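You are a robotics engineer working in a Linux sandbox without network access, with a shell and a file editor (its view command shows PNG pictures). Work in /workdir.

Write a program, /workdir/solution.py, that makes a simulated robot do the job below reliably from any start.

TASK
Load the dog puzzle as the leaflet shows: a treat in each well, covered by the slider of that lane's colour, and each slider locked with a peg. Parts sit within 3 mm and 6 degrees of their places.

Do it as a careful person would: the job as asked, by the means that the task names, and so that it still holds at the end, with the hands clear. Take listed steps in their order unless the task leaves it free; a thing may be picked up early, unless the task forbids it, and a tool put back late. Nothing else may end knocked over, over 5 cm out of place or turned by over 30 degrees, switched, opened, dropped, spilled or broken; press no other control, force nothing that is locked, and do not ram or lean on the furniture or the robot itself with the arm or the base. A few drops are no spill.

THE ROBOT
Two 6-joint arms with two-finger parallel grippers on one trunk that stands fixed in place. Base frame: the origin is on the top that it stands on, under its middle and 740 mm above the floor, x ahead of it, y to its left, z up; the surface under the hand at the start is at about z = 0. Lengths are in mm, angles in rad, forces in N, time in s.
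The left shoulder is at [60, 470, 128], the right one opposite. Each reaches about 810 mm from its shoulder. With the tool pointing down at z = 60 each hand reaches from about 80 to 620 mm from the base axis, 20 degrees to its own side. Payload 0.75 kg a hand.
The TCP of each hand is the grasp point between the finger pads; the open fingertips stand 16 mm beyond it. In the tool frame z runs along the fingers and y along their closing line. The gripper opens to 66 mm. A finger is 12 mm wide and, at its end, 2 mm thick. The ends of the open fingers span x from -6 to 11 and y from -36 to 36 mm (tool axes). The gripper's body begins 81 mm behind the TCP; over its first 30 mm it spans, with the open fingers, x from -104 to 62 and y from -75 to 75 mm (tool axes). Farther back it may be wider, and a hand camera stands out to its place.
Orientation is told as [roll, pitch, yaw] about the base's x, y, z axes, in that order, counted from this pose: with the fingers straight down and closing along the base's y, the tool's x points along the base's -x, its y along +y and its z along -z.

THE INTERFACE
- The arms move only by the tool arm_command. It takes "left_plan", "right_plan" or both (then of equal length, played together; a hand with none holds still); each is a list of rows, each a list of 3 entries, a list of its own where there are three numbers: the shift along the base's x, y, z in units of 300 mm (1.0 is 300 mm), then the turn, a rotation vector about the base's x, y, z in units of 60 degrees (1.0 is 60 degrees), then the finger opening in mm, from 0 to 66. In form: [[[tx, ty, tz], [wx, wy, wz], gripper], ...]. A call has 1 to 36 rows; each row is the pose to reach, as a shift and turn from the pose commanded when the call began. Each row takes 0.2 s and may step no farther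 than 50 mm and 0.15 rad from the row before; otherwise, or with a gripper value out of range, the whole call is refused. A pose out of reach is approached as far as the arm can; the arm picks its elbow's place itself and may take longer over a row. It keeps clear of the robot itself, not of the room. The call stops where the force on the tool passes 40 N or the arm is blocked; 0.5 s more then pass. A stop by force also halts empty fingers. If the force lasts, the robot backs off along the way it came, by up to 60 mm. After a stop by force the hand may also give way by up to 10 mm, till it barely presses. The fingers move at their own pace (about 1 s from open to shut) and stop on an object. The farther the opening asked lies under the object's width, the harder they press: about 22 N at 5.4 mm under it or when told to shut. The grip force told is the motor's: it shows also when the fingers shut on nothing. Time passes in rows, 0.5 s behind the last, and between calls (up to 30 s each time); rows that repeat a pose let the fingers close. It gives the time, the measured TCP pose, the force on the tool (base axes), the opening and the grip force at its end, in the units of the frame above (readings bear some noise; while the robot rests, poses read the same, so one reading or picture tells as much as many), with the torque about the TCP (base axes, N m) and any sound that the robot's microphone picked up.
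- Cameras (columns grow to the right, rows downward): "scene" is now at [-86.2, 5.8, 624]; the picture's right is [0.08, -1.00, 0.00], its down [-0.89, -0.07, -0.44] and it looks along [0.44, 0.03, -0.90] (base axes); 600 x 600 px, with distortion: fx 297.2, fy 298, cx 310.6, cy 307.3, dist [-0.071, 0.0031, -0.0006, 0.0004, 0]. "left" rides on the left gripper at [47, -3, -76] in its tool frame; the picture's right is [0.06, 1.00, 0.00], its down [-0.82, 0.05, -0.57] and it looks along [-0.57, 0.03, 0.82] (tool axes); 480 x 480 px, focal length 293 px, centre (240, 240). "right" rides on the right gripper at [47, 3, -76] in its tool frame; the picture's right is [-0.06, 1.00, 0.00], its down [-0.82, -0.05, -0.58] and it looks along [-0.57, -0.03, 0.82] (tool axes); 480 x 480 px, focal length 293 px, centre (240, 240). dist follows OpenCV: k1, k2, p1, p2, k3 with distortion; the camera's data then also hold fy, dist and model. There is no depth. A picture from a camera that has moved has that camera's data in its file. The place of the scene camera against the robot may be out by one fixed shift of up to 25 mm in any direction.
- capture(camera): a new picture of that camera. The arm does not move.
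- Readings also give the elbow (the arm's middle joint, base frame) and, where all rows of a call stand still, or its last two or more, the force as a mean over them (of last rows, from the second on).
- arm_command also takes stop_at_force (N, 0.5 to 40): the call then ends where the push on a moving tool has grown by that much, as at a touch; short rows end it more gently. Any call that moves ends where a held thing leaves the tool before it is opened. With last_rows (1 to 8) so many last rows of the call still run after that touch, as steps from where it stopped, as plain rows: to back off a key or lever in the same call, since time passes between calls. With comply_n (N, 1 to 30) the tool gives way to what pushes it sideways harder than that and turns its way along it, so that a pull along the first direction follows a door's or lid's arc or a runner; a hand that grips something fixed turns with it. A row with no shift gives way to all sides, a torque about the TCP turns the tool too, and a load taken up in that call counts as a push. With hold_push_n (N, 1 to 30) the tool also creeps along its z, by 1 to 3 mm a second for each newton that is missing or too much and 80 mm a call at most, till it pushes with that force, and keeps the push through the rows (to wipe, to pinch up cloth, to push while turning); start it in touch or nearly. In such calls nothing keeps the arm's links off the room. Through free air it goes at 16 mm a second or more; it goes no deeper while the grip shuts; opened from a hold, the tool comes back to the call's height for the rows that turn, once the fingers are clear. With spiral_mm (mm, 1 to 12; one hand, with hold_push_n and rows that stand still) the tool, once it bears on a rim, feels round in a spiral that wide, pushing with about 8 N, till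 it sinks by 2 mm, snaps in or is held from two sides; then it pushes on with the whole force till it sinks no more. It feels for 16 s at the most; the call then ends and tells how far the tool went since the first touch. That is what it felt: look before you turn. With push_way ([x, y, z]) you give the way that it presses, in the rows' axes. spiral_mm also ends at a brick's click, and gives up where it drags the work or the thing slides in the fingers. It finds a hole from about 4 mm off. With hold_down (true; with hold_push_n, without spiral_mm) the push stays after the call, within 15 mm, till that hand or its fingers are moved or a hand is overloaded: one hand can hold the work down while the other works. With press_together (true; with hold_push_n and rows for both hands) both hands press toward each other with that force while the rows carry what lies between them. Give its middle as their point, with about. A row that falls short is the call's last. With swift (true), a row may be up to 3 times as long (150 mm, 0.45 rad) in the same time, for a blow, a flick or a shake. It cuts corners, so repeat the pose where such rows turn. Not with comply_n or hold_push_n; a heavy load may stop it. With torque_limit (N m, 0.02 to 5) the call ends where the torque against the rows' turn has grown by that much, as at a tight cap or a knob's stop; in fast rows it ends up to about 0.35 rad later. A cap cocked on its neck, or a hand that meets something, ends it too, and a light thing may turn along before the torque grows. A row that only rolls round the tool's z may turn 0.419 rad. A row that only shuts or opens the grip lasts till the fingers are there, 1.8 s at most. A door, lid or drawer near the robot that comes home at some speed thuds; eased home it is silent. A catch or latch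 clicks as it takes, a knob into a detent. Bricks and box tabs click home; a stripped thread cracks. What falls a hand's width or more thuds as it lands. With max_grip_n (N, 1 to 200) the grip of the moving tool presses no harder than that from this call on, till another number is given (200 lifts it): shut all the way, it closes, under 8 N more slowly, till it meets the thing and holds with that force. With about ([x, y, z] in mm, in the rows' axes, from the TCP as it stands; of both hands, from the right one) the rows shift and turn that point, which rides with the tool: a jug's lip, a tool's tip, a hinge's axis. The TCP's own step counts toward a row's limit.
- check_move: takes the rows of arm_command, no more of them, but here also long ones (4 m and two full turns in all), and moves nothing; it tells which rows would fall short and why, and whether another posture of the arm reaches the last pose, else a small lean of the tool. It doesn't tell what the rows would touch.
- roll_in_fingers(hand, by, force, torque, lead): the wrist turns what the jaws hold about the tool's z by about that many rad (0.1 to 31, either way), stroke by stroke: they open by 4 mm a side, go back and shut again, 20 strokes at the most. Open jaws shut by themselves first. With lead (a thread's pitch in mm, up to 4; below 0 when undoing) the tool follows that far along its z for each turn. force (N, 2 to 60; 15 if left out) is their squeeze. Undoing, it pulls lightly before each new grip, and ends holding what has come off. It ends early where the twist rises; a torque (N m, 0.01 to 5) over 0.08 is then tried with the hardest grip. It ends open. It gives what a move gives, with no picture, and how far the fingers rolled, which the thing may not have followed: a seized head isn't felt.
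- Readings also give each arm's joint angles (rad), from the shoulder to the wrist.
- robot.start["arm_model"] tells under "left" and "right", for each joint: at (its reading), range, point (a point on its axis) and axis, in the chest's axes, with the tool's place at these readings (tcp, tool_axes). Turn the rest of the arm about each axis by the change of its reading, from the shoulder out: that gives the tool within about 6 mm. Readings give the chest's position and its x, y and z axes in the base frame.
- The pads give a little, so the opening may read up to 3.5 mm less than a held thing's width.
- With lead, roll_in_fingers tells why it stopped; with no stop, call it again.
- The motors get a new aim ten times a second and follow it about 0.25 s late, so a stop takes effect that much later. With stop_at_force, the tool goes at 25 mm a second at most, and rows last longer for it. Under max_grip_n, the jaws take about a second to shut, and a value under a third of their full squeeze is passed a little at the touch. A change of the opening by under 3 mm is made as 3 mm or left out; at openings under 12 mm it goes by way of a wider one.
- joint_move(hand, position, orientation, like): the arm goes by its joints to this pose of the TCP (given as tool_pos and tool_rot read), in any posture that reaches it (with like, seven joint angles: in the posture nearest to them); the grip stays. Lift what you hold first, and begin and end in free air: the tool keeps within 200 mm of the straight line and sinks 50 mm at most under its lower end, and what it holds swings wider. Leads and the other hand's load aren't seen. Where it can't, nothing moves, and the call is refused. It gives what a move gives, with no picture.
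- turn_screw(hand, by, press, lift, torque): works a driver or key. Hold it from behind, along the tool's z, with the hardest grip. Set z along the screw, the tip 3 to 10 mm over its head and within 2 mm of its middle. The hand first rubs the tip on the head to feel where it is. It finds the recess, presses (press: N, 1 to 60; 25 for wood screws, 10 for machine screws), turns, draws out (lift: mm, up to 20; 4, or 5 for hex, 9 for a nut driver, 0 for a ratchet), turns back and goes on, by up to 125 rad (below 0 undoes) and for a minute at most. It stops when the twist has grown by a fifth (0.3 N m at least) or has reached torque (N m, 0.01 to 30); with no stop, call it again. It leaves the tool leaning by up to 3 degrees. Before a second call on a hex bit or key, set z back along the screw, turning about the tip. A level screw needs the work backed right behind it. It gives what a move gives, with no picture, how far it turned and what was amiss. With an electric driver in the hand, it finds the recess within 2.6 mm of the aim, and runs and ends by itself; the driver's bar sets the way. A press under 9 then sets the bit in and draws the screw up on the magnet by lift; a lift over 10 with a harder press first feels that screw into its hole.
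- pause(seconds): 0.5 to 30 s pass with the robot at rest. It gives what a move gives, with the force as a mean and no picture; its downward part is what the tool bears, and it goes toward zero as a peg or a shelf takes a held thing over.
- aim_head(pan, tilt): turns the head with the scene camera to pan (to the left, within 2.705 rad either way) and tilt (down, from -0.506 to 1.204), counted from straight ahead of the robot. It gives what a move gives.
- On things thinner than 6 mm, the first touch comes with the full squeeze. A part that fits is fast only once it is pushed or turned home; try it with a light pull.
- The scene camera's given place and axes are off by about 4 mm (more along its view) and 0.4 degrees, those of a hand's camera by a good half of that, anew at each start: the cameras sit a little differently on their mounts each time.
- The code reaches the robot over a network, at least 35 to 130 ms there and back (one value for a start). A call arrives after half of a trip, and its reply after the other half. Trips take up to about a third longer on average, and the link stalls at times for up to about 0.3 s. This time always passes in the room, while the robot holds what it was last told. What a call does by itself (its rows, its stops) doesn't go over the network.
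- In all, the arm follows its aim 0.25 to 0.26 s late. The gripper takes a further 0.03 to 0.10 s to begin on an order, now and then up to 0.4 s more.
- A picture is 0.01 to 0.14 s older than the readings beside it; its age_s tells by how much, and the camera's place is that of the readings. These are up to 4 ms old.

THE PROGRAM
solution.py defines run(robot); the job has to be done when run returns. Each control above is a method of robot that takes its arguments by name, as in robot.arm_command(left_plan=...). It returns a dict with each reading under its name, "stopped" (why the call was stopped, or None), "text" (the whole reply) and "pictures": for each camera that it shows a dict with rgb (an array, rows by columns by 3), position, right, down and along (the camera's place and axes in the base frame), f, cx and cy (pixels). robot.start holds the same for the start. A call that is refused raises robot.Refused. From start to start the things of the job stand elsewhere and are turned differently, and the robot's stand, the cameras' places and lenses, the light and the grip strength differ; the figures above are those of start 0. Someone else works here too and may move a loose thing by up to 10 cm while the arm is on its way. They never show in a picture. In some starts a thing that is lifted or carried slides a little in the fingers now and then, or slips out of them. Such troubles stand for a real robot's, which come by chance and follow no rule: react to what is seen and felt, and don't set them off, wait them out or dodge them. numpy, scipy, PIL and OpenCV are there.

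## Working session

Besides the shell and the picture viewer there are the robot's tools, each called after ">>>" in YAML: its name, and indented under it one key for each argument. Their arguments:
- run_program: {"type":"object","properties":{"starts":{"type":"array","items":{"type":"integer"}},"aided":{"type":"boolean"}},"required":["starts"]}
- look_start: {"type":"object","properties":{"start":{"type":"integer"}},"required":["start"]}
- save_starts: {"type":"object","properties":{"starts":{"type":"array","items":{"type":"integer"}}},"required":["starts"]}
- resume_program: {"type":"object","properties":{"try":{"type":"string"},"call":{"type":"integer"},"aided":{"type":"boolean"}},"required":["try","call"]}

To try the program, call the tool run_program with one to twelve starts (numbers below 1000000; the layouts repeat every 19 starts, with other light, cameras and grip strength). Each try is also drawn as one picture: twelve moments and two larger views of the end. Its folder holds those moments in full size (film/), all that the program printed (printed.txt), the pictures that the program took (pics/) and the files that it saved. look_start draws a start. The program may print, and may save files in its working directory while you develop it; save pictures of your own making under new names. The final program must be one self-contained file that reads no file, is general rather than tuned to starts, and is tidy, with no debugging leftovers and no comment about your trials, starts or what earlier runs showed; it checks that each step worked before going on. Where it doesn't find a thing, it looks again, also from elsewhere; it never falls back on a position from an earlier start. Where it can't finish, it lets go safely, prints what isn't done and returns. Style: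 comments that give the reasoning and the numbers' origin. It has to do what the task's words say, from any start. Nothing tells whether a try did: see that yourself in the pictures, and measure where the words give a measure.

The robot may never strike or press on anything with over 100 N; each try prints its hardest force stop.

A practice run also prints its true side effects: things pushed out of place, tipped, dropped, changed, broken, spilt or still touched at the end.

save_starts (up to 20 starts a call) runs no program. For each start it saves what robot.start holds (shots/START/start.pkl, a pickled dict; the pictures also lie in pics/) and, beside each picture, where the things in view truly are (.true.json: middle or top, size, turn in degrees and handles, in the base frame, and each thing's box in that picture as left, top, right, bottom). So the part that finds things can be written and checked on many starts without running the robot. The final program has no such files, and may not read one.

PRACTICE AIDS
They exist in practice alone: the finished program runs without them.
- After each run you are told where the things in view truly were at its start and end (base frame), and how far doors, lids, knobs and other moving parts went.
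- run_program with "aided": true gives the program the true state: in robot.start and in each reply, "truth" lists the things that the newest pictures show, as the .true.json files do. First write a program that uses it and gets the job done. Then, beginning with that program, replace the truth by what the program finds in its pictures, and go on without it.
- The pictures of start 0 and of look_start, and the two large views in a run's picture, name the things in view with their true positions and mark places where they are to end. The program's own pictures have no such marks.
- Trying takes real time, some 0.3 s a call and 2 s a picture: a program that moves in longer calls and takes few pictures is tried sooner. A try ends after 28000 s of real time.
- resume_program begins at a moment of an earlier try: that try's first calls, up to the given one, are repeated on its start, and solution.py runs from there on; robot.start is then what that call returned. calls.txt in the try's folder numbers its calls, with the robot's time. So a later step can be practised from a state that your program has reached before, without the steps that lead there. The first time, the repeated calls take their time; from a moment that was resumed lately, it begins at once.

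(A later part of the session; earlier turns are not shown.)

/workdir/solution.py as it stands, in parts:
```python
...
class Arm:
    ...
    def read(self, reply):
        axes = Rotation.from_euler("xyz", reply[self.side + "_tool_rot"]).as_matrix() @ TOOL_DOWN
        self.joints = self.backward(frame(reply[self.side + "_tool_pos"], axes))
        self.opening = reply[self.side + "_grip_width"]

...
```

```bash
cd /workdir && cat src/d_arm.py src/e_calibration.py src/f_plan.py
```

```text
# --------------------------------------------------------------------------
# The arms.  Joints: waist, shoulder, elbow, forearm roll, wrist pitch, tool roll.
# --------------------------------------------------------------------------
UPPER_ARM, FOREARM, HAND = np.array([59.55, 0.0, 300.0]), 300.0, 199.7     # links, from arm_model
REACH = 595.0           # shoulder to wrist; the arm is stretched at 606
FOLDED = 150.0          # waist's axis to wrist; nearer, the elbow is at its stop and the waist has to spin
ROLL_LIMIT = 2.85       # the tool roll's range is 3.05; its zero may be off by 0.15
# A joint comes to rest short of its command: by its friction against the way it
# came, and by its sag under the arm's weight.  Both were measured by small moves
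# to and fro.  The sag is in rad for each mm of level lever to the TCP.
FRICTION = np.array([2.0, 12.5, 7.0, 2.5, 4.0, 2.5]) / 1000
SAG = np.array([0.0, 21.0, 13.0, 6.0, 6.0, 0.0]) / 1000 / 500
BEYOND_LAG = 9.0                            # with both made up for, a free arm stops nearer to its goal
OPEN, FULL_GRIP = 66.0, 200.0
PARK_X, PARK_Z = 280.0, 240.0               # before its shoulder an arm hides nothing on the top


class Setback(Exception):
    """A step did not work out; the hands are to withdraw before it is tried afresh."""


class Missing(Setback):
    """A search from all sides has not found a part."""


class Arm:
    """One arm with its camera.  Its methods take and give true poses of the tool."""

    def __init__(self, robot, side):
        self.robot, self.side = robot, side
        start = robot.start
        self.shoulder = np.add(start["chest position"], start["arm_model"][side]["point"][1])
        self.zero_errors = np.zeros(6)      # true joint angles less the read ones
        self.extra_lag = np.zeros(6)        # what FRICTION and SAG leave unexplained; learnt on the way
        self.order = OPEN                   # the opening last asked for
        self.read(start)
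        self.mount = inverse(self.pose) @ camera_pose(start["pictures"][side])     # the camera in the tool frame
        # Rows count from the last command, which the robot never tells: it has to be tracked.
        self.command = self.joints + 0.6 * self.sag(self.joints)

    def forward(self, joints):
        upper = rot_z(joints[0]) @ rot_y(joints[1])
        fore = upper @ rot_y(joints[2])
        tool = fore @ rot_z(joints[3]) @ rot_y(joints[4]) @ rot_z(joints[5])
        return frame(self.shoulder + upper @ UPPER_ARM + FOREARM * fore[:, 2] + HAND * tool[:, 2], tool)

    def wrist(self, pose):
        return pose[:3, 3] - HAND * pose[:3, 2] - self.shoulder

    def backward(self, pose):
        """Joint angles for a pose, with the elbow up."""
        wrist = self.wrist(pose)
        span, upper, knee = np.linalg.norm(wrist), np.linalg.norm(UPPER_ARM), np.arctan2(*UPPER_ARM[::2])
        bend = np.arccos(np.clip((span ** 2 - upper ** 2 - FOREARM ** 2) / (2 * upper * FOREARM), -1, 1))
        waist = np.arctan2(wrist[1], wrist[0])
        slope = np.arccos(wrist[2] / span) - np.arctan2(FOREARM * np.sin(bend), upper + FOREARM * np.cos(bend))
        rest = (rot_z(waist) @ rot_y(slope + bend)).T @ pose[:3, :3]
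        return np.array([waist, slope - knee, bend + knee, np.arctan2(rest[1, 2], rest[0, 2]),
                         np.arccos(rest[2, 2]), np.arctan2(rest[2, 1], -rest[2, 0])])

    def sag(self, joints):
        heights = np.array([self.forward(joints + step)[2, 3] for step in np.eye(6) * 1e-4])
        return SAG * (heights - self.forward(joints)[2, 3]) / 1e-4

    def reaches(self, pose):
        wrist = self.wrist(pose)
        return (np.hypot(*wrist[:2]) > FOLDED and np.linalg.norm(wrist) <= REACH
                and abs(self.backward(pose)[5]) < ROLL_LIMIT)

    def leant_into_reach(self, pose, pivot=None):
        """The pose, tipped about the TCP or the pivot just so far that the arm is long enough."""
        pivot = pose[:3, 3] if pivot is None else pivot
        tip = rot(deg(1) * unit(np.cross(self.wrist(pose), UP)))
        for _ in range(50):
            if np.linalg.norm(self.wrist(pose)) <= REACH:
                break
            pose = frame(pivot - tip @ pivot, tip) @ pose
        return pose

    def hanging(self, place, roll=0.0):
        """Fingers down at this place; at no roll the camera is on the shoulder's side."""
        x, y, _ = np.subtract(place, self.shoulder)
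        return frame(place, rot_z(np.arctan2(y, x) + roll) @ TOOL_DOWN)

    @property
    def pose(self):
        return self.forward(self.joints + self.zero_errors)

    def read(self, reply):
        axes = Rotation.from_euler("xyz", reply[self.side + "_tool_rot"]).as_matrix() @ TOOL_DOWN
        self.joints = self.backward(frame(reply[self.side + "_tool_pos"], axes))
        self.opening = reply[self.side + "_grip_width"]

    def look(self):
        """A picture from the hand, taken at rest: it is a little older than any reading beside it."""
        self.read(self.robot.pause(seconds=0.5))
        view = View(self.robot.capture(camera=self.side)["pictures"][self.side], self.pose @ self.mount)
        view.blocked = view.covered(Fingers(self.opening).bodies, self.pose, 3)
        return view

    def send(self, commands, **limits):
        """Play commands (joint angles), one row each."""
        origin = self.forward(self.command)
        rows = [[((pose - origin)[:3, 3] / 300).tolist(),
                 (rot_vector(pose[:3, :3] @ origin[:3, :3].T) / deg(60)).tolist(), float(self.order)]
                for pose in map(self.forward, commands)]
        try:
            reply = self.robot.arm_command(**{self.side + "_plan": rows}, **limits)
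        except self.robot.Refused as refusal:
            raise Setback(f"a move of the {self.side} arm was refused: {refusal}") from refusal
        self.read(reply)
        self.command = commands[-1]
        astray = np.linalg.norm((self.forward(self.command) - self.forward(self.joints))[:3, 3]) > 45
        if reply["stopped"] or astray:      # the robot has then set its command to where the tool is
            self.command = self.joints
            raise Setback(f"the {self.side} arm was stopped: {reply['stopped'] or 'it fell short'}")

    def follow(self, path):
        """Go through these poses, commanding each joint ahead by the lag that it will have."""
        last, commands = self.joints, []
        lag = self.command - self.joints - self.sag(self.joints) - self.extra_lag
        drag = np.clip(lag / FRICTION, -1, 1)
        for pose in path:
            wanted = self.backward(pose) - self.zero_errors
            drag = np.clip(drag + (wanted - last) / 0.0005, -1, 1)
            command = wanted + self.sag(wanted) + self.extra_lag + FRICTION * drag
            before = commands[-1] if commands else self.command
            count = steps_between(self.forward(before), self.forward(command), 46.0, 0.135)   # a row's limits
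            commands += list(np.linspace(before, command, count + 1)[1:])
            last = wanted
        # A call of 14 rows turns by under 2 rad, where rotation vectors still differ about as turns do.
        for first in range(0, len(commands), 14):
            self.send(commands[first:first + 14])
        return last - self.joints

    def move(self, goal, step=35.0):
        """Go straight to the goal.  The turn follows the joints, so it never winds past their ends."""
        start = self.pose
        first, last = self.backward(start), self.backward(goal)
        count = max(steps_between(start, goal, step, 0.1), int(np.ceil(np.abs(last - first).max() / 0.1)))
        path = [frame(start[:3, 3] + share * (goal - start)[:3, 3],
                      self.forward(first + share * (last - first))[:3, :3])
                for share in np.arange(1, count) / count]
        return self.follow([self.leant_into_reach(pose) for pose in path] + [goal])

    def settle(self, goal, tolerance, point=(0, 0, 0), step=35.0):
        """Go to the goal and correct until the point (tool frame) is within tolerance.

        Every stop scatters by about 0.8 mm, so a tighter tolerance takes a few tries.
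        Height counts a third, as it never has to be as exact.
        """
        learnt = self.extra_lag
        for attempt in range(8):
            missing = self.move(goal, step)
            error = at(self.pose, point) - at(goal, point)
            if np.linalg.norm(error * (1, 1, 1 / 3)) < tolerance:
                return
            if attempt > 0 and error[2] > BEYOND_LAG:
                self.extra_lag = learnt
                raise Setback(f"something is in the {self.side} hand's way")
            self.extra_lag = np.clip(self.extra_lag + 0.4 * missing, learnt - 0.012, learnt + 0.012)
        self.extra_lag = learnt             # what did not help is not kept

    def travel(self, goal, height):
        """Go to the goal by way of this height of the TCP, over all that stands on the top."""
        start, over = self.pose, self.leant_into_reach(raised(goal, max(height - goal[2, 3], 0)))
        if start[2, 3] < height - 8:
            self.move(self.leant_into_reach(raised(start, height - start[2, 3])))
        for _ in range(3):
            missing = self.move(over)
            if np.linalg.norm((self.pose - over)[:3, 3]) < BEYOND_LAG:
                break
            # Up here nothing blocks the arm, so it is the tracked command that is wrong, as after a stop.
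            self.command = self.command - missing
        if np.linalg.norm((self.pose - goal)[:3, 3]) > 3:
            self.settle(self.leant_into_reach(goal), 3.0)

    def rise(self, height):
        self.move(self.leant_into_reach(raised(self.pose, height)), step=10)

    def grip(self, opening, force=FULL_GRIP):
        self.order = opening
        self.send([self.command] * 3, max_grip_n=force)

    def park(self):
        goal = self.hanging((PARK_X, self.shoulder[1], PARK_Z))
        if gap(self.pose, goal) > 30:
            self.move(self.leant_into_reach(raised(self.pose, max(170 - self.pose[2, 3], 0))))
            self.move(goal)


# --------------------------------------------------------------------------
# Calibration
# --------------------------------------------------------------------------
BOARD_MARKS = np.array([(x, y, FLOOR_Z) for x in LANES.values() for y in (-50.0, 0.0, 50.0)])


def measure_mount(arm, view):
    """The camera sits some mm off its told place; the fingers in its picture show how far.

    Gives the camera's pose in the tool frame, and how clear the fingers' outline was.
    """
    fingers = Fingers(arm.opening)
    pose, share = max((fit(view.unblocked(), fingers, frame(back * view.pose[:3, 2]) @ arm.pose,
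                           (4, 4, 4, 1e-4, 1e-4, 0.01), 24, view.pose[:3, :3], pivot=arm.mount[:3, 3])
                       for back in np.arange(-10, 11, 2.5)), key=lambda found: found[1])
    return inverse(pose) @ view.pose, share


def agreed_mount(mounts):
    """The measure that most others bear out: with one edge in shadow, a single one can be far off."""
    def support(found):
        return found[1] + sum(share for mount, share in mounts if np.linalg.norm((mount - found[0])[:3, 3]) < 1)
    return max(mounts, key=support)[0]


def sight_board_roughly(view, guess, slack):
    """The board, where the camera may point `slack` rad off its reading."""
    eye, axis = view.pose[:3, 3], view.pose[:3, 2]
    fits = []
    for twist in np.arange(-2, 3) * slack * 0.6:
        turn = rot(twist * axis)
        fits.append(fit(view, BOARD, frame(eye - turn @ eye, turn) @ guess, (15, 15, 15) + (slack,) * 3,
                        int(12 + 330 * slack), pivot=at(inverse(guess), eye)))
    pose = max(fits, key=lambda found: found[1])[0]
    pose, share = fit(view, BOARD, pose, (10, 10, 10, 0.05, 0.05, 0.05))
    if share < 0.5:
        raise Setback("the board is not where it was")
    return pose


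def solve_zero_errors(arms, sightings, board):
    """The joints' zero errors, and the board's pose, on which all sightings of the board agree.

    A sighting is an arm, its read joint angles and the board's pose in its camera's frame.
    """
    # Spread of the unknowns: zero errors as the wrists' 2 to 6 degrees suggest; the
    # board's x, y and yaw as far as the scene camera may be out; it lies on z = 0.
    spread = np.array([0.015, 0.015, 0.015, 0.06, 0.06, 0.06] * len(arms) + [15, 15, 0.5, 0.01])

    def unpack(scaled):
        values = scaled * spread
        return dict(zip(arms, values[:-4].reshape(-1, 6))), upright(*(values[-4:] + (*board[:2, 3], 0, yaw_of(board))))

    def misfit(scaled):
        errors, pose = unpack(scaled)
        return np.concatenate([
            (at(arm.forward(joints + errors[arm]) @ arm.mount @ seen, BOARD_MARKS) - at(pose, BOARD_MARKS)).ravel()
            for arm, joints, seen in sightings])

    best = least_squares(lambda scaled: np.r_[misfit(scaled) / 1.5, scaled], np.zeros(len(spread))).x
    return (*unpack(best), np.sqrt(np.mean(misfit(best) ** 2)))


# --------------------------------------------------------------------------
# The parts, and how to hold them
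# --------------------------------------------------------------------------
def turns(angles):
    return [upright(0, 0, 0, deg(angle)) for angle in angles]


class Part:
    """What there is to know about the part that goes into a lane.

    grip_point (its own frame) is held at pad (tool frame), with this force, by fingers that
    come `gape` apart and stand `width` apart on it.  pick_turns and put_turns are the ways
    in which it may be taken and be brought to its stations (board frame), the last of which
    is its place.  `clear` is the height of its underside while it is aimed at the first.
    Sigmas for fit(): slack for a standing part, slip for a held one, and play for one in
    its place.  It is looked for there at each offset in `strays`, which comes with the least
    share of the outline that counts: a little more than the bare board can fake.
    """

    def __init__(self, lane):
        self.lane, self.x = lane, LANES[lane]
        self.name = f"{self.kind} for the {lane} lane"

    def fills(self, opening):
        """Whether fingers that stand this far apart have it between them; the pads give by up to 3.5 mm."""
        return self.width - 4.5 < opening < self.width + 3

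    def holds(self):
        """Poses of the tool in the part's frame, each with its cost: a lean gains reach but spoils the view."""
        for sideways, ahead in self.leans:
            yield (frame(self.grip_point, rot(deg([sideways, ahead, 0])) @ TOOL_DOWN) @ frame(-np.array(self.pad)),
                   (np.hypot(1.5 * sideways, ahead) / 8) ** 2)

    def error(self, pose):
        """Distance and angle between a pose (board frame) and the part's place."""
        error = inverse(self.stations[-1]) @ pose
        return np.linalg.norm(error[:3, 3]), np.linalg.norm(rot_vector(error[:3, :3]))


class Treat(Part):
    """Held by the very fingertips, as the fingers grow too thick for the well farther up."""
    kind, shape, held_shape, seated_shape = "treat", TREAT, TREAT_ON_WOOD, TreatTop()
    grip_point, pad, width, gape = (0, 0, 13.0), (3.0, 0, 11.0), TREAT_SIZE, 36.0
    force, clear = 4.5, FLOOR_Z + 5         # soft food dents from 7 N on
    leans = [(0, ahead) for ahead in (0, -5, 5, -10, 10)]
    pick_turns = put_turns = turns((0, 90, 180, 270))
    slack = play = (4, 4, 0.5, 0.003, 0.003, 0.2)
    slip = (2, 0.3, 1, 1e-4, 0.05, 1e-4)
    strays = list(zip(turns((0, 30, -30)), (0.38, 0.6, 0.6)))

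    def __init__(self, lane):
        super().__init__(lane)
        # It is let go 8 mm over the bottom: much deeper, the opening fingers would wedge in the rim.
        self.stations = [upright(self.x, WELL_Y, z) for z in (WELL_Z + 8, WELL_Z)]


class Slider(Part):
    """Held by its knob with the fingers before and behind it, so that one can push it along the lane.

    The lane leaves 1.2 mm a side, about what the arm can hit.  So the disc goes in tipped and
    ASIDE toward its high edge, which passes over the rail; that triples the room for error.
    """
    kind, TIP, ASIDE = "slider", deg(12), 2.5
    grip_point, pad, width, gape = (0, 0, 27.0), (1.5, 0, 0.0), 2 * KNOB_R, 40.0
    force, clear = FULL_GRIP, RAIL_Z + 11
    leans = [(0, ahead) for ahead in (0, -6, 6, -12, 12, -18, 18)]
    pick_turns = turns(range(0, 360, 15))
    push_turns = turns(half + skew for half in (0, 180) for skew in (0, -15, 15, -30, 30))
    put_turns = [tipped @ turn for tipped, turn in itertools.product(
        (frame((-ASIDE, 0, 0), rot_y(TIP)), frame((ASIDE, 0, 0), rot_y(-TIP))), push_turns)]
    slack, play = (4, 4, 0.5, 0.003, 0.003, 1e-4), (1.5, 4, 0.5, 0.003, 0.003, 1e-4)
    slip = (2, 2, 2, 0.03, 0.03, 1e-4)
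    # Near its place, shadow hides much of it; farther back, the paw print looks a little like it.
    strays = [(upright(0, -back, 0), 0.38 if back < 25 else 0.5) for back in range(0, 85, 6)]

    def __init__(self, lane):
        super().__init__(lane)
        self.shape = self.held_shape = self.seated_shape = SLIDERS[lane]
        # It goes in midway between the lane's near end and the lips, so low that its low edge
        # just meets the floor, and is home at the far end.
        self.stations = [upright(self.x, (FRONT_Y + LIP_Y) / 2 + 3, FLOOR_Z + DISC_R * np.sin(self.TIP)),
                         upright(self.x, BACK_Y - DISC_R, FLOOR_Z)]


class Peg(Part):
    """Held across both balls of its head, which fixes its turn."""
    kind, shape, held_shape, seated_shape = "peg", PEG, HELD_PEG, PEG
    grip_point, pad, width, gape = (0, 0, BALL_Z), (1.5, 0, 4.0), 2 * BALL_R, 34.0
    force, clear = FULL_GRIP, FLOOR_Z + 4
    leans = list(itertools.product((0, -4, 4, -8, 8), (0, -5, 5, -10, 10, -15, 15)))
    pick_turns = put_turns = turns((0, 180))
    slack, play = (4, 4, 0.5, 0.02, 0.02, 0.1), (0.7, 0.7, 3, 0.01, 0.01, 0.15)
    slip = (1, 0.3, 1, 0.01, 0.03, 1e-4)
    strays = [(stray, 0.58) for stray in turns((0, 30, -30, 60, -60, 90)) + [frame(8 * UP), frame(16 * UP)]]

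    def __init__(self, lane):
        super().__init__(lane)
        self.stations = [upright(self.x, HOLE_Y, HOLE_Z)]


HOVER = 36.0            # over a grip: the fingertips are then clear of the part, and a peg is out of its hole
POLE_R = 45.0           # the head's pole stands at the base frame's origin
GRIPPER_BODY = box(83, 75, -111, -81) - (21, 0, 0)


def pose_cost(arm, pose, leaflet):
    """How awkward it is to work at this pose of the tool; inf where the arm cannot."""
    if not (arm.reaches(pose) and arm.reaches(raised(pose, HOVER))):
        return np.inf
    corners = at(pose, GRIPPER_BODY)
    room = np.hypot(*corners[:, :2].T).min() - POLE_R
    if leaflet is not None:
        x, y, z = at(inverse(leaflet), corners).T
        room = min(room, np.maximum(z * LEAFLET_X / LEAFLET_H - x, np.abs(y) - LEAFLET_Y).min())
    lean = np.pi - tilt_of(pose)
    return (arm.backward(pose)[5] / 2) ** 2 + (max(35 - room, 0) / 10) ** 2 + (lean / deg(40)) ** 2


def best_turn(arm, hold, poses, options, leaflet):
    """The cost and the best of the part's turns, for bringing it to all of these poses."""
    costs = [max(pose_cost(arm, pose @ turn @ hold, leaflet) for pose in poses) for turn in options]
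    return min(costs), options[int(np.argmin(costs))]


Plan = collections.namedtuple("Plan", "cost arm hold pick_turn put_turn")


def plan_carry(arms, part, source, pick_turns, targets, put_turns, leaflet):
    """The cheapest way to take the part from the source to the targets without a new grip."""
    best = Plan(np.inf, None, None, None, None)
    for arm, (hold, cost) in itertools.product(arms, part.holds()):
        if cost < best.cost:
            pick_cost, pick_turn = best_turn(arm, hold, [source], pick_turns, leaflet)
            put_cost, put_turn = best_turn(arm, hold, targets, put_turns, leaflet)
            if cost + pick_cost + put_cost < best.cost:
                best = Plan(cost + pick_cost + put_cost, arm, hold, pick_turn, put_turn)
    return best
```

```bash
cd /workdir && head -c 29000 src/g_job.py
```

```text
# --------------------------------------------------------------------------
# The job
# --------------------------------------------------------------------------
TRAVEL_Z = 95.0         # for the lowest point of hand and load: the pegs stand 84 high
AWKWARD = 2.2           # a plan that costs more is weighed against a hand-over
ATTEMPTS = 6            # for each part; a hand-over takes two
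NEAR_ENOUGH = (2.5, deg(5))                 # the task's 3 mm and 6 degrees, less the error of measuring
HEAD_AIMS = ((0.0, 1.1), (0.45, 1.0), (-0.45, 1.0))         # pan and tilt; the first shows the whole work place
LOOKOUTS = ((380, 110), (130, 130), (380, 380))             # x and |y| for the hands' search; none near a shoulder
UNDER_LIPS = LIP_Y - np.sqrt(DISC_R ** 2 - LIP_GAP ** 2)     # y from which on the lips hold a slider down


class Load:
    """A part in a hand: where it was taken from, and its pose in the tool frame."""

    def __init__(self, arm, part, source, held):
        self.arm, self.part, self.source, self.held = arm, part, source, held


class Job:
    def __init__(self, robot):
        self.robot = robot
        self.arms = [Arm(robot, side) for side in ("left", "right")]
        self.head_aim = None
        self.scene_shift = np.zeros(3)      # true place of the scene camera less the told one
        self.board = self.leaflet = self.block = None
        self.empty = None                   # a view of the empty board, and the board's pose in it
        self.loaded = []                    # the parts that are in their places
        self.astray = set()                 # kinds of which a part was let go or lost, and not seen in its place
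        self.resting = None                 # where the part in work was last put down
        self.load = None

    # ---- looking

    def survey(self, head_aim=HEAD_AIMS[0]):
        """A picture from the head, with the arms out of the way; brings the big things up to date."""
        for arm in self.arms:
            arm.park()
        if head_aim != self.head_aim:
            self.robot.aim_head(pan=head_aim[0], tilt=head_aim[1])
            self.head_aim = head_aim
        picture = self.robot.capture(camera="scene")["pictures"]["scene"]
        view = View(picture, frame(self.scene_shift) @ camera_pose(picture))
        for board in spot_board(view):      # the hands measure it better, unless it has been moved
            if self.board is None or np.abs(at(board, BOARD_MARKS) - at(self.board, BOARD_MARKS)).max() > 6:
                self.board = board
        self.leaflet = next(iter(spot_leaflet(view)), self.leaflet)
        self.block = next(iter(spot_block(self.table_part(view, with_block=True))), self.block)
        return view

    def table_part(self, view, with_block=False):
        """The view without the big things, whose colours could pass for a part's."""
        view = copy.copy(view)
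        for body, pose in ((BOARD_BODY, self.board), (LEAFLET_BODY, self.leaflet),
                           (BLOCK_BODY, None if with_block else self.block)):
            if pose is not None:
                view.blocked = view.blocked | view.covered([body], pose, 2)
        return view

    def look_from(self, arm, point, roll, distance):
        """A picture from the hand, with this point a little off its middle, clear of the fingers."""
        goal = arm.hanging(point, roll)
        goal[:3, 3] = point - goal[:3, :3] @ at(arm.mount, (0, -0.1 * distance, distance))
        arm.travel(arm.leant_into_reach(goal, point), 130)
        return arm.look()

    def other_views(self):
        """For what the usual view misses: the head turned aside, then the hands, which see behind things."""
        for head_aim in HEAD_AIMS[1:]:
            yield self.survey(head_aim)
        for arm, (x, y) in itertools.product(self.arms, LOOKOUTS):
            self.make_way_for(arm)
            yield self.look_from(arm, np.array([x, np.copysign(y, arm.shoulder[1]), 0]), 0, 330)

    def make_way_for(self, arm):
        for other in set(self.arms) - {arm}:
            other.park()

    def calibrate(self):
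        """Find the board, and from four views of it with each hand, that arm's errors."""
        self.board = None
        for head_aim in HEAD_AIMS:
            if self.board is None:
                self.survey(head_aim)
        if self.board is None:
            raise Setback("the board is not in sight")
        seen_from_head, board, sightings = self.board, self.board, []
        for arm in self.arms:
            arm.zero_errors, mounts = np.zeros(6), []
            for roll, distance in ((0, 260), (0.9, 220), (-0.9, 220), (0, 190)):
                view = self.look_from(arm, np.r_[board[:2, 3], FLOOR_Z], roll, distance)
                seen = inverse(view.pose) @ sight_board_roughly(view, board, 0.03 if mounts else 0.1)
                mounts.append(measure_mount(arm, view))
                arm.mount = agreed_mount(mounts)
                sightings.append((arm, arm.joints, seen))
                errors, board, misfit = solve_zero_errors(self.arms, sightings, seen_from_head)
                for each in self.arms:
                    each.zero_errors = errors[each]
            arm.park()
            print(' calibration', arm.side, 'misfit %.2f' % misfit)
            if misfit > 1.2:                # four times what good views leave
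                raise Setback("the views of the board disagree")
        view = self.survey(self.head_aim)
        if self.board is not seen_from_head:
            raise Setback("the board has been moved")
        self.board, self.empty = board, (view, seen_from_head)
        self.scene_shift = (board - seen_from_head)[:3, 3]

    def sight_board(self, view, others, search):
        """The board as this view shows it, so that what is measured in the same view relates to it exactly."""
        mask = np.zeros_like(view.blocked)
        for part, pose in [(part, self.board @ part.stations[-1]) for part in self.loaded] + others:
            mask |= view.covered(part.shape.bodies, pose, 3)
        eye = at(inverse(self.board), view.pose[:3, 3])
        board, share = fit(view, BOARD, self.board, (4, 4, 1, 0.005, 0.005, 0.02), search, mask=mask,
                           pivot=(*eye[:2], FLOOR_Z))
        if share < 0.45:
            raise Setback("the board is not where it was")
        self.board = upright(*board[:2, 3], 0, yaw_of(board))
        return board

    def ground(self, pose):
        """Height of the board's top under a pose; 0 beside the board."""
        return float(BOARD.height(at(inverse(self.board), pose[:3, 3])))

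    def under_lips(self, pose):
        """Whether a slider at this pose would take the board along if it were lifted."""
        return self.ground(pose) and at(inverse(self.board), pose[:3, 3])[1] > UNDER_LIPS + 2

    def sight_part(self, view, part, guess, search, spins=(0,)):
        """The exact pose of a part that stands near the guess, and the share of its outline that shows."""
        shape, slack, sunk_to = part.shape, np.array(part.slack), 0.0
        if isinstance(part, Peg):
            sunk_to = 0.0 if self.ground(guess) else BLOCK_H + 2
        elif isinstance(part, Treat) and self.ground(guess):
            shape, guess = TREAT_ON_WOOD, raised(guess, max(self.ground(guess), FLOOR_Z) - guess[2, 3])
        elif self.ground(guess):            # a slider there may lie tipped on a rail
            slack = slack + (0, 0, 3, 0.08, 0.08, 0)
        return max((fit(view, Seated(shape, self.board, sunk_to), guess @ spin, slack, search, pivot=part.grip_point)
                    for spin in turns(spins)), key=lambda found: found[1])

    def sight_load(self, view):
        """Measure the held part anew.  A slide is believed only on good evidence, as shadows have edges too."""
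        load, arm, part = self.load, self.load.arm, self.load.part
        if not part.fills(arm.opening):
            raise Setback(f"the {part.kind} is no longer between the fingers")
        view = view.unblocked() if isinstance(part, Peg) else view      # the fingers hide nothing of a peg
        for freedom, search, least in ((0.3, 0, 0.6), (1.0, 14, 0.75), (4.0, 30, 0.75)):
            pose, share = fit(view, part.held_shape, arm.pose @ load.held, freedom * np.array(part.slip), search,
                              arm.pose[:3, :3], pivot=part.grip_point)
            seen = inverse(arm.pose) @ pose
            print('   held', part.kind, '%.2f %.2f' % (share, freedom), at(seen, part.grip_point) - at(load.held, part.grip_point), np.degrees(rot_vector(seen[:3, :3] @ load.held[:3, :3].T)))
            if share > least:
                load.held = inverse(arm.pose) @ pose
                return

    def sight_seated(self, arm, part):
        """The pose (board frame) of a part at or near its place; None if there is none."""
        view = arm.look()
        board = self.sight_board(view, [], 12)
        best, margin = None, 0.0
        for stray, least in part.strays:
            pose, share = fit(view, Seated(part.seated_shape, board), board @ part.stations[-1] @ stray, part.play,
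                              8, board[:3, :3], pivot=part.grip_point)
            if share - least > margin:
                best, margin = pose, share - least
        if best is None:
            print('   check', part.kind, 'in the', part.lane, 'lane: none')
            return None
        print('   check', part.kind, 'in the', part.lane, 'lane share %.2f' % margin, (inverse(board) @ best - part.stations[-1])[:3, 3], np.degrees(rot_vector((inverse(board) @ best)[:3, :3])))
        return inverse(self.sight_board(view, [(part, best)], 0)) @ best

    # ---- fetching

    def free_holes(self, but=None):
        taken = [part.lane for part in self.loaded if isinstance(part, Peg)] + [but]
        return [self.board @ Peg(lane).stations[0] for lane in LANES if lane not in taken]

    def spot(self, part, view):
        """Rough poses at which the view may show a loose part of this kind, the likeliest first."""
        if isinstance(part, Peg):           # in their stand the pegs' heads lie across it
            slots = [self.block @ upright(x, 0, BLOCK_PEG_Z, np.pi / 2) for x in BLOCK_SLOTS if self.block is not None]
            return spot_pegs(view, slots + self.free_holes())[:2]
        if isinstance(part, Slider):
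            return spot_sliders(self.table_part(view), part.lane, 0.0) + [
                pose for pose in spot_sliders(view, part.lane, FLOOR_Z)
                if self.ground(pose) and not self.under_lips(pose)]
        return spot_treats(self.table_part(view))

    def guesses(self, part, view):
        if self.resting is not None:
            yield self.resting
        yield from self.spot(part, view)
        if isinstance(part, Treat):         # on the wood, a treat shows only as a change
            yield from spot_on_board(view, self.board, *self.empty)[:3]
        for view in self.other_views():
            yield from self.spot(part, view)

    def hover(self, part, pose, options):
        """Bring the hand that reaches it best over a part at this pose.  Gives its plan."""
        plan = plan_carry(self.arms, part, pose, options, [pose], options, self.leaflet)
        if plan.arm is not None:
            self.make_way_for(plan.arm)
            plan.arm.order = part.gape
            over = pose @ plan.pick_turn @ plan.hold
            plan.arm.travel(raised(over, max(TRAVEL_Z + FINGERTIP - over[2, 3], 45)), TRAVEL_Z + FINGERTIP)
        return plan

    def locate(self, part, view):
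        """The exact pose of a loose part, measured from above; a guess counts only if that bears it out."""
        misses = []
        for guess in self.guesses(part, view):
            if all(gap(guess, miss) > 8 for miss in misses):
                arm = self.hover(part, guess, part.pick_turns).arm
                if arm is not None:
                    spins = (0, 30, 60) if isinstance(part, Treat) else (0,)
                    pose, share = self.sight_part(arm.look(), part, guess, 26, spins)
                    print('   close', part.kind, 'share %.2f' % share, guess[:3, 3], pose[:3, 3])
                    # The board's own edges and shadows can fake two thirds of a treat's outline.
                    if share > (0.75 if isinstance(part, Treat) and self.ground(pose) else 0.6):
                        return pose
                misses.append(guess)
        raise Missing(f"no {part.kind} stands upright within sight and reach")

    def resting_place(self, part, view):
        """A place that both arms reach, for one to leave the part there for the other."""
        if isinstance(part, Peg):
            places = self.free_holes(but=part.lane)
        else:
            places = [upright(x, y, 0) for x, y in bare_places(view, DISC_R + 20) if np.hypot(x, y) > 150]
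        return min(places, default=None,
                   key=lambda place: max(np.linalg.norm(place[:3, 3] - arm.shoulder) for arm in self.arms))

    def plan(self, part, source, rest):
        """The part's next leg: to its place if that can be done well, else to the resting place, which is given too."""
        stations = [self.board @ station for station in part.stations]
        direct = plan_carry(self.arms, part, source, part.pick_turns, stations, part.put_turns, self.leaflet)
        if direct.cost > AWKWARD and rest is not None and gap(source, rest) > 30:
            first = plan_carry(self.arms, part, source, part.pick_turns, [rest], part.pick_turns, self.leaflet)
            second = plan_carry(self.arms, part, rest, part.pick_turns, stations, part.put_turns, self.leaflet)
            if first.cost + second.cost + 1 < direct.cost:
                return first, rest
        if direct.arm is None:
            raise Setback(f"no arm can bring the {part.kind} to its place")
        return direct, None

    def pick(self, part, source, plan):
        """Grip the part and lift it clear."""
        arm, hold, source = plan.arm, plan.hold, source @ plan.pick_turn
        self.make_way_for(arm)
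        arm.order = part.gape
        arm.travel(raised(source @ hold, HOVER), TRAVEL_Z + FINGERTIP)
        for least in (0.3, 0.0):            # the second look is with the fingers round it, often in their shadow
            pose, share = self.sight_part(arm.look(), part, source, 8)
            if share < least:
                raise Setback(f"the {part.kind} is no longer there")
            source = pose if share > 0.7 else source
            arm.settle(source @ hold, 1.0, step=12)
        arm.grip(0, part.force)
        if not part.fills(arm.opening):
            raise Setback(f"the fingers closed to {arm.opening} mm on the {part.kind}")
        held = inverse(arm.pose) @ source
        if not isinstance(part, Slider):    # the fingers have turned it square to themselves
            axes = held[:3, :3]
            side = np.argmax(np.abs(axes[1]))
            twist = rot(np.cross(axes[:, side] * np.sign(axes[1, side]), (0, 1, 0)))
            held = frame(at(held, part.grip_point), twist @ axes) @ frame(-np.array(part.grip_point))
        held[1, 3] -= at(held, part.grip_point)[1]          # and centred it
        self.load, self.resting = Load(arm, part, source, held), None
        arm.move(raised(arm.pose, HOVER), step=6)
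        self.sight_load(arm.look())

    # ---- placing

    def aim(self, station):
        """Bring the load just over a station (board frame).  Gives the station's pose as last seen."""
        load, arm, part, board = self.load, self.load.arm, self.load.part, self.board
        for z in (TRAVEL_Z - 20, part.clear):
            goal = raised(board @ station, z - station[2, 3]) @ inverse(load.held)
            if z > part.clear:
                arm.travel(goal, TRAVEL_Z + load.held[2, 3])
            else:
                arm.settle(goal, 1.0, load.held[:3, 3], step=12)
            view = arm.look()
            self.sight_load(view)
            board = self.sight_board(view, [(part, arm.pose @ load.held)], 16 if z > part.clear else 4)
        return board @ station

    def lower(self, seat, drop):
        """Let the load down from this high over its seat; True if it went in rather than bearing on a rim.

        The force readings drown in friction, but the soft arm shows a touch by staying
        behind its goal.  In free air it stays up to 4 mm behind; short steps keep the push light.
        """
        arm, part, held = self.load.arm, self.load.part, self.load.held
        arm.settle(raised(seat, drop) @ inverse(held), 0.7, held[:3, 3], step=6)
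        for height in np.linspace(drop, 0, int(np.ceil(drop / 7)) + 1)[1:]:
            goal = raised(seat, height) @ inverse(held)
            arm.move(goal, step=2)
            if arm.pose[2, 3] - goal[2, 3] > 3:
                arm.move(goal, step=2)      # mere friction gives way to a second order
            print('   lower', part.kind, 'short %.1f' % (arm.pose[2, 3] - goal[2, 3]), 'tip', at(inverse(seat) @ arm.pose, held[:3, 3]))
            if arm.pose[2, 3] - goal[2, 3] > 4.5:
                return False
        return True

    def place(self, station):
        """Set the load into a station (board frame), and give that pose.  A miss is tried again a little aside."""
        for x, y in ((0, 0), (0, 0), (1.3, 0), (-1.3, 0), (0, 1.3), (0, -1.3)):
            seat = self.aim(frame((x, y, 0)) @ station)
            if self.lower(seat, self.load.part.clear - 1.5 - station[2, 3]):
                return seat
        raise Setback(f"the {self.load.part.kind} would not go in")

    def let_go(self, spare):
        load, self.load = self.load, None
        load.arm.grip(load.part.width + spare)

    def set_down(self, pose):
        """Leave the load standing at this pose, to be fetched again.  Let go 3 mm over it, nothing is pressed."""
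        arm, part, held = self.load.arm, self.load.part, self.load.held
        if isinstance(part, Peg) and self.ground(pose):
            self.place(inverse(self.board) @ pose)
        else:
            arm.travel(raised(pose, 30) @ inverse(held), TRAVEL_Z + held[2, 3])
            self.lower(raised(pose, 3), 19)
        self.let_go(12)
        self.resting = pose
        arm.rise(HOVER + 10)

    def slide_home(self, arm, part):
        """Push the slider to its lane's end with the rear one of the open fingers that stand round its knob.

        Free of the grip, the disc lies flat and follows the lane.  It is pushed in stages, lest
        a disc that catches on a lip take the board along.
        """
        lead, expected = 2.0, np.inf        # the arm gives by about 2 mm under the push
        for _ in range(7):
            pose = self.sight_seated(arm, part)
            if pose is None:
                raise Setback("the slider does not lie flat in its lane")
            short = (part.stations[-1] - pose)[1, 3]
            if short > expected + 6:
                raise Setback("the slider has caught in its lane")
            along, axes = self.board[:3, 1], arm.pose[:3, :3]
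            across = axes[:, 1] * np.sign(axes[:, 1] @ along)
            if short < min(lead / 2, NEAR_ENOUGH[0]):       # what firm pushes leave is an error of measuring
                arm.move(frame(2 * UP - 4 * across) @ arm.pose, step=4)
                return
            stage = min(short, 28.0) if pose[1, 3] < UNDER_LIPS else short
            expected = short - stage
            lead += 1.5 * (expected == 0)
            # Held 5 mm higher than for gripping, the fingertips pass over the disc and the lips.
            knob = at(self.board @ pose, part.grip_point) + 5 * UP
            touch = frame(knob + across * (arm.opening / 2 - KNOB_R) - axes @ part.pad, axes)
            for ahead in (-1.0, stage + lead):      # lined up first, it does not drag the disc against a rail
                arm.move(frame(ahead * along) @ touch, step=6)
        raise Setback("the slider does not reach its lane's end")

    def deliver(self, turn):
        """Put the load into its place, turned this way, and lift the hand clear."""
        load, arm, part = self.load, self.load.arm, self.load.part
        seat = self.place(part.stations[0] @ turn)
        self.astray.add(part.kind)
        if isinstance(part, Treat):         # the well does not centre it: it stays where it is let go
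            arm.settle(seat @ inverse(load.held), 0.6, load.held[:3, 3], step=4)
            self.let_go(2.5)
        elif isinstance(part, Slider):      # with its low edge at the rail, the high one drops in clear of the other
            arm.move(frame((part.ASIDE + 2) * unit(seat[:3, 2] * (1, 1, 0))) @ seat @ inverse(load.held), step=2)
            self.let_go(10)
            arm.rise(2)
            self.slide_home(arm, part)
        else:
            self.let_go(12)
        arm.rise(HOVER + 10)

    # ---- the whole

    def accept(self, arm, part):
        """Look from above whether the part is in its place; if it is only near, note it as resting there."""
        pose = self.sight_seated(arm, part)
        if pose is None:
            return False
        distance, angle = part.error(pose)
        if isinstance(part, Slider):        # the rails hold it to 1.2 mm, closer than can be measured across them
            distance = abs((part.stations[-1] - pose)[1, 3])
        if distance > NEAR_ENOUGH[0] or angle > NEAR_ENOUGH[1]:
            if not isinstance(part, Treat):
                self.resting = self.board @ pose
                return False
            print(f"The {part.name} lies {distance:.1f} mm and {np.degrees(angle):.0f} degrees off its place; "
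                  "the fingers cannot reach it down there.")
        self.loaded.append(part)
        return True

    def inspect(self, part):
        """Whether the part is in its place after all, or for a slider, can be pushed there."""
        home = self.board @ part.stations[-1]
        plan = self.hover(part, home, part.push_turns if isinstance(part, Slider) else part.pick_turns)
        if plan.arm is None:
            raise Setback(f"no arm reaches the place of the {part.kind}")
        self.resting, resting = None, self.resting
        if self.accept(plan.arm, part):
            return True
        if isinstance(part, Slider) and self.resting is not None and self.under_lips(self.resting):
            around, self.resting = raised(self.resting, 5) @ plan.pick_turn @ plan.hold, None
            plan.arm.order = part.width + 10
            plan.arm.travel(around, TRAVEL_Z + FINGERTIP)
            self.slide_home(plan.arm, part)
            plan.arm.rise(HOVER + 10)
            return self.accept(plan.arm, part)
        self.resting = resting if self.resting is None else self.resting
        return False

    def work_on(self, part):
        """Take the part one leg on its way: to its place, or to where the other arm can take over."""
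        view = self.survey()
        if part.kind in self.astray and self.inspect(part):
            return
        source = self.locate(part, view)
        plan, rest = self.plan(part, source, self.resting_place(part, view))
        print(' ' + part.name, plan.arm.side, 'cost %.1f' % plan.cost, source[:3, 3], 'rest', None if rest is None else rest[:3, 3])
        self.pick(part, source, plan)
        if rest is not None:
            self.set_down(rest @ plan.put_turn)
            return
        astray = set(self.astray)
        self.deliver(plan.put_turn)
        if not self.accept(plan.arm, part):
            raise Setback(f"the {part.kind} is not in its place")
        self.astray = astray

    def empty_hands(self):
        """After a setback: a load goes back to where it was taken from, and anything else is let go."""
        for _ in range(2):
            with contextlib.suppress(Setback):
                if self.load is not None:
                    self.load.arm.grip(0, self.load.part.force)     # fingers that have lost it now shut
                    if self.load.part.fills(self.load.arm.opening):
                        self.set_down(self.load.source)
        if self.load is not None:
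            self.astray.add(self.load.part.kind)
            self.load = None
        for arm in self.arms:
            if arm.order == 0:
                with contextlib.suppress(Setback):
                    arm.grip(min(arm.opening + 8, OPEN))

    def persist(self, name, step, done):
        """Repeat a step till it is done.  A thing that two whole searches have missed is given up."""
        searches = 0
        for _ in range(ATTEMPTS):
            if done() or searches == 2:
                break
            try:
                step()
            except Setback as setback:
                print(f"{name}: {setback}")
                searches += isinstance(setback, Missing)
                self.empty_hands()
        return done()

    def fill(self, part):
        self.resting = None
        self.persist(part.name, lambda: self.work_on(part), lambda: part in self.loaded)

    def run(self):
        lanes = {lane: [kind(lane) for kind in (Treat, Slider, Peg)] for lane in LANES}
        if self.persist("calibration", self.calibrate, lambda: self.empty is not None):
            # The lane farthest from the left arm comes first, which keeps a near hole free for a hand-over.
            order = sorted(LANES, key=lambda lane: at(self.board, (LANES[lane], 0, 0))[1])
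            for step, lane in itertools.product(range(3), order):
                if all(part in self.loaded for part in lanes[lane][:step]):
                    self.fill(lanes[lane][step])
            # A peg that still stands in its hole also bears out that its slider is home.
            self.astray.add(Peg.kind)
            for part in [part for part in self.loaded if isinstance(part, Peg)][:-1]:
                self.loaded.remove(part)
                self.fill(part)
        for arm in self.arms:
            with contextlib.suppress(Setback):
                arm.park()
        undone = [part.name for parts in lanes.values() for part in parts if part not in self.loaded]
        print("Not in place: " + ", ".join(undone) if undone else "The puzzle is loaded.")


def run(robot):
    Job(robot).run()
```

```bash
cd /workdir && cat mc.py; cat mc.txt; cat build.sh; cat devwrap.py; ./build.sh; python -c "import ast;ast.parse(open('solution.py').read())"; python -c "print([s%19 for s in range(30007,30014)])"
```

```text
from vdev import *
import sys,types
rng=np.random.default_rng(int(sys.argv[1]))
starts=[]
for d in range(19):
    s=pickle.load(open(f'shots/{d}/start.pkl','rb'))
    T=json.load(open(glob.glob(f'shots/{d}/pics/*scene*.true.json')[0]))
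    T=T if isinstance(T,list) else T['things']
    starts.append((s,T))
def P(t,z,dyaw=0): return upright(*t['centre'][:2],z,deg(t['yaw']+dyaw))
for n in range(int(sys.argv[2])):
    k=rng.integers(19); s,T=starts[k]
    job=Job(types.SimpleNamespace(start=s))
    get=lambda name:[t for t in T if name in t['name']]
    b=get('board')[0]; moved=rng.random()<0.6
    while True:
        r=rng.uniform(60,100)*moved; a=rng.uniform(0,6.28)
        B=upright(b['centre'][0]+r*np.cos(a),b['centre'][1]+r*np.sin(a),0,rng.uniform(0,6.28))
        if np.linalg.norm(np.maximum(np.abs(at(inverse(B),(0,0,0))[:2])-(125,80),0))>70: break
    job.board=B; lf=get('leaflet')[0]
    job.leaflet=upright(0,0,0,deg(lf['yaw']+90)); job.leaflet[:2,3]=np.array(lf['centre'][:2])-job.leaflet[:2,0]*LEAFLET_X/2
    order=sorted(LANES,key=lambda lane:at(B,(LANES[lane],0,0))[1]); res=[]
    pegs=[P(t,5) for t in get('bone peg')]
    for kind in (Treat,Slider,Peg):
        for j,lane in enumerate(order):
            part=kind(lane)
            src=pegs[j] if kind is Peg else P(get('liver')[j],4) if kind is Treat else P(get(lane+' slider')[0],0)
            rest=job.resting_place(part,None) if kind is Peg else upright(170,0 if abs(B[1,3])>130 or B[0,3]>330 else -200*np.sign(B[1,3]),0)
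            try:
                plan,r2=job.plan(part,src,rest); c='%.0f'%plan.cost
                if r2 is not None:
                    plan,r3=job.plan(part,r2,rest); c+='+%.0f'%plan.cost
                job.loaded.append(part)
            except Setback: c='X'
            res.append(c)
    print(k,int(moved),B[:2,3].round().tolist(),round(np.degrees(yaw_of(B))),' '.join(res),flush=True)
8 0 [245.0, 58.0] 112 0 0 0 0 0 3 0 0 0
15 1 [313.0, 34.0] -144 0 0 0 0 0 3 0 1 1
9 1 [219.0, -34.0] -166 0 0 0 0 0 0 1 1 0
4 0 [241.0, 104.0] 99 0 0 0 0 1 5 0 0 0
15 0 [235.0, -17.0] 48 0 0 0 0 0 0 0 0 0
3 1 [211.0, 80.0] -119 0 0 0 0 0 3 1 0 0
6 1 [130.0, -124.0] -165 X X X 0 0 1 3+1 3+1 3
12 1 [372.0, -77.0] -114 0+0 0+0 0+0 0 0 0 3+0 3+0 3
17 1 [237.0, -61.0] -139 X 2 0 0 0 0 0+0 0 1
5 0 [235.0, 27.0] 165 0 0 0 0 0 0 0 0 0
7 1 [226.0, 50.0] -39 0 0 0 0 0 3 0 0 0
7 0 [300.0, 55.0] 169 0 0 0 6 3 1 0 0 0
10 1 [292.0, 58.0] -42 0 0 0 3 4 X 0 0 0
13 0 [235.0, 94.0] 146 0 0 0 4 1 1 0 0 0
11 1 [229.0, 122.0] -39 0 0 0 7 X X 0 0 0
9 0 [218.0, 27.0] -111 0 0 0 0 0 0 0 0 0
12 1 [344.0, -18.0] 14 0 0 0 0 0 1 1 1 3
#!/bin/sh
cd /workdir
cat src/*.py > solution.py
[ "$1" = final ] || cat devwrap.py >> solution.py
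python3 -c "import ast;ast.parse(open('solution.py').read())" && wc -l solution.py

# ===== development wrapper (not part of the final program) =====
_run, _fit, _follow = run, fit, Arm.follow
_LOG = []
class _Recorder:
    def __init__(s, robot):
        s._r, s.start, s.Refused = robot, robot.start, robot.Refused
        _LOG.append(('start', {}, robot.start))
    def __getattr__(s, name):
        def call(**kw):
            try:
                reply = getattr(s._r, name)(**kw)
            except s.Refused as e:
                _LOG.append((name, kw, ('refused', str(e)))); raise
            _LOG.append((name, kw, reply))
            return reply
        return call
def run(robot):
    import pickle, traceback, builtins
    trace = open('trace.txt', 'w')
    def _print(*a):
        builtins.print(len(_LOG) - 1, *a, file=trace)
        if not str(a[0]).startswith(' '): builtins.print(len(_LOG) - 1, *a)
    _run.__globals__['print'] = _print
    np.set_printoptions(suppress=True, precision=2, linewidth=170)
    try:
        _run(_Recorder(robot))
    except Exception:
        traceback.print_exc()
    trace.close()
    pickle.dump(_LOG, open('log.pkl', 'wb'))
1533 solution.py
[6, 7, 8, 9, 10, 11, 12]
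```

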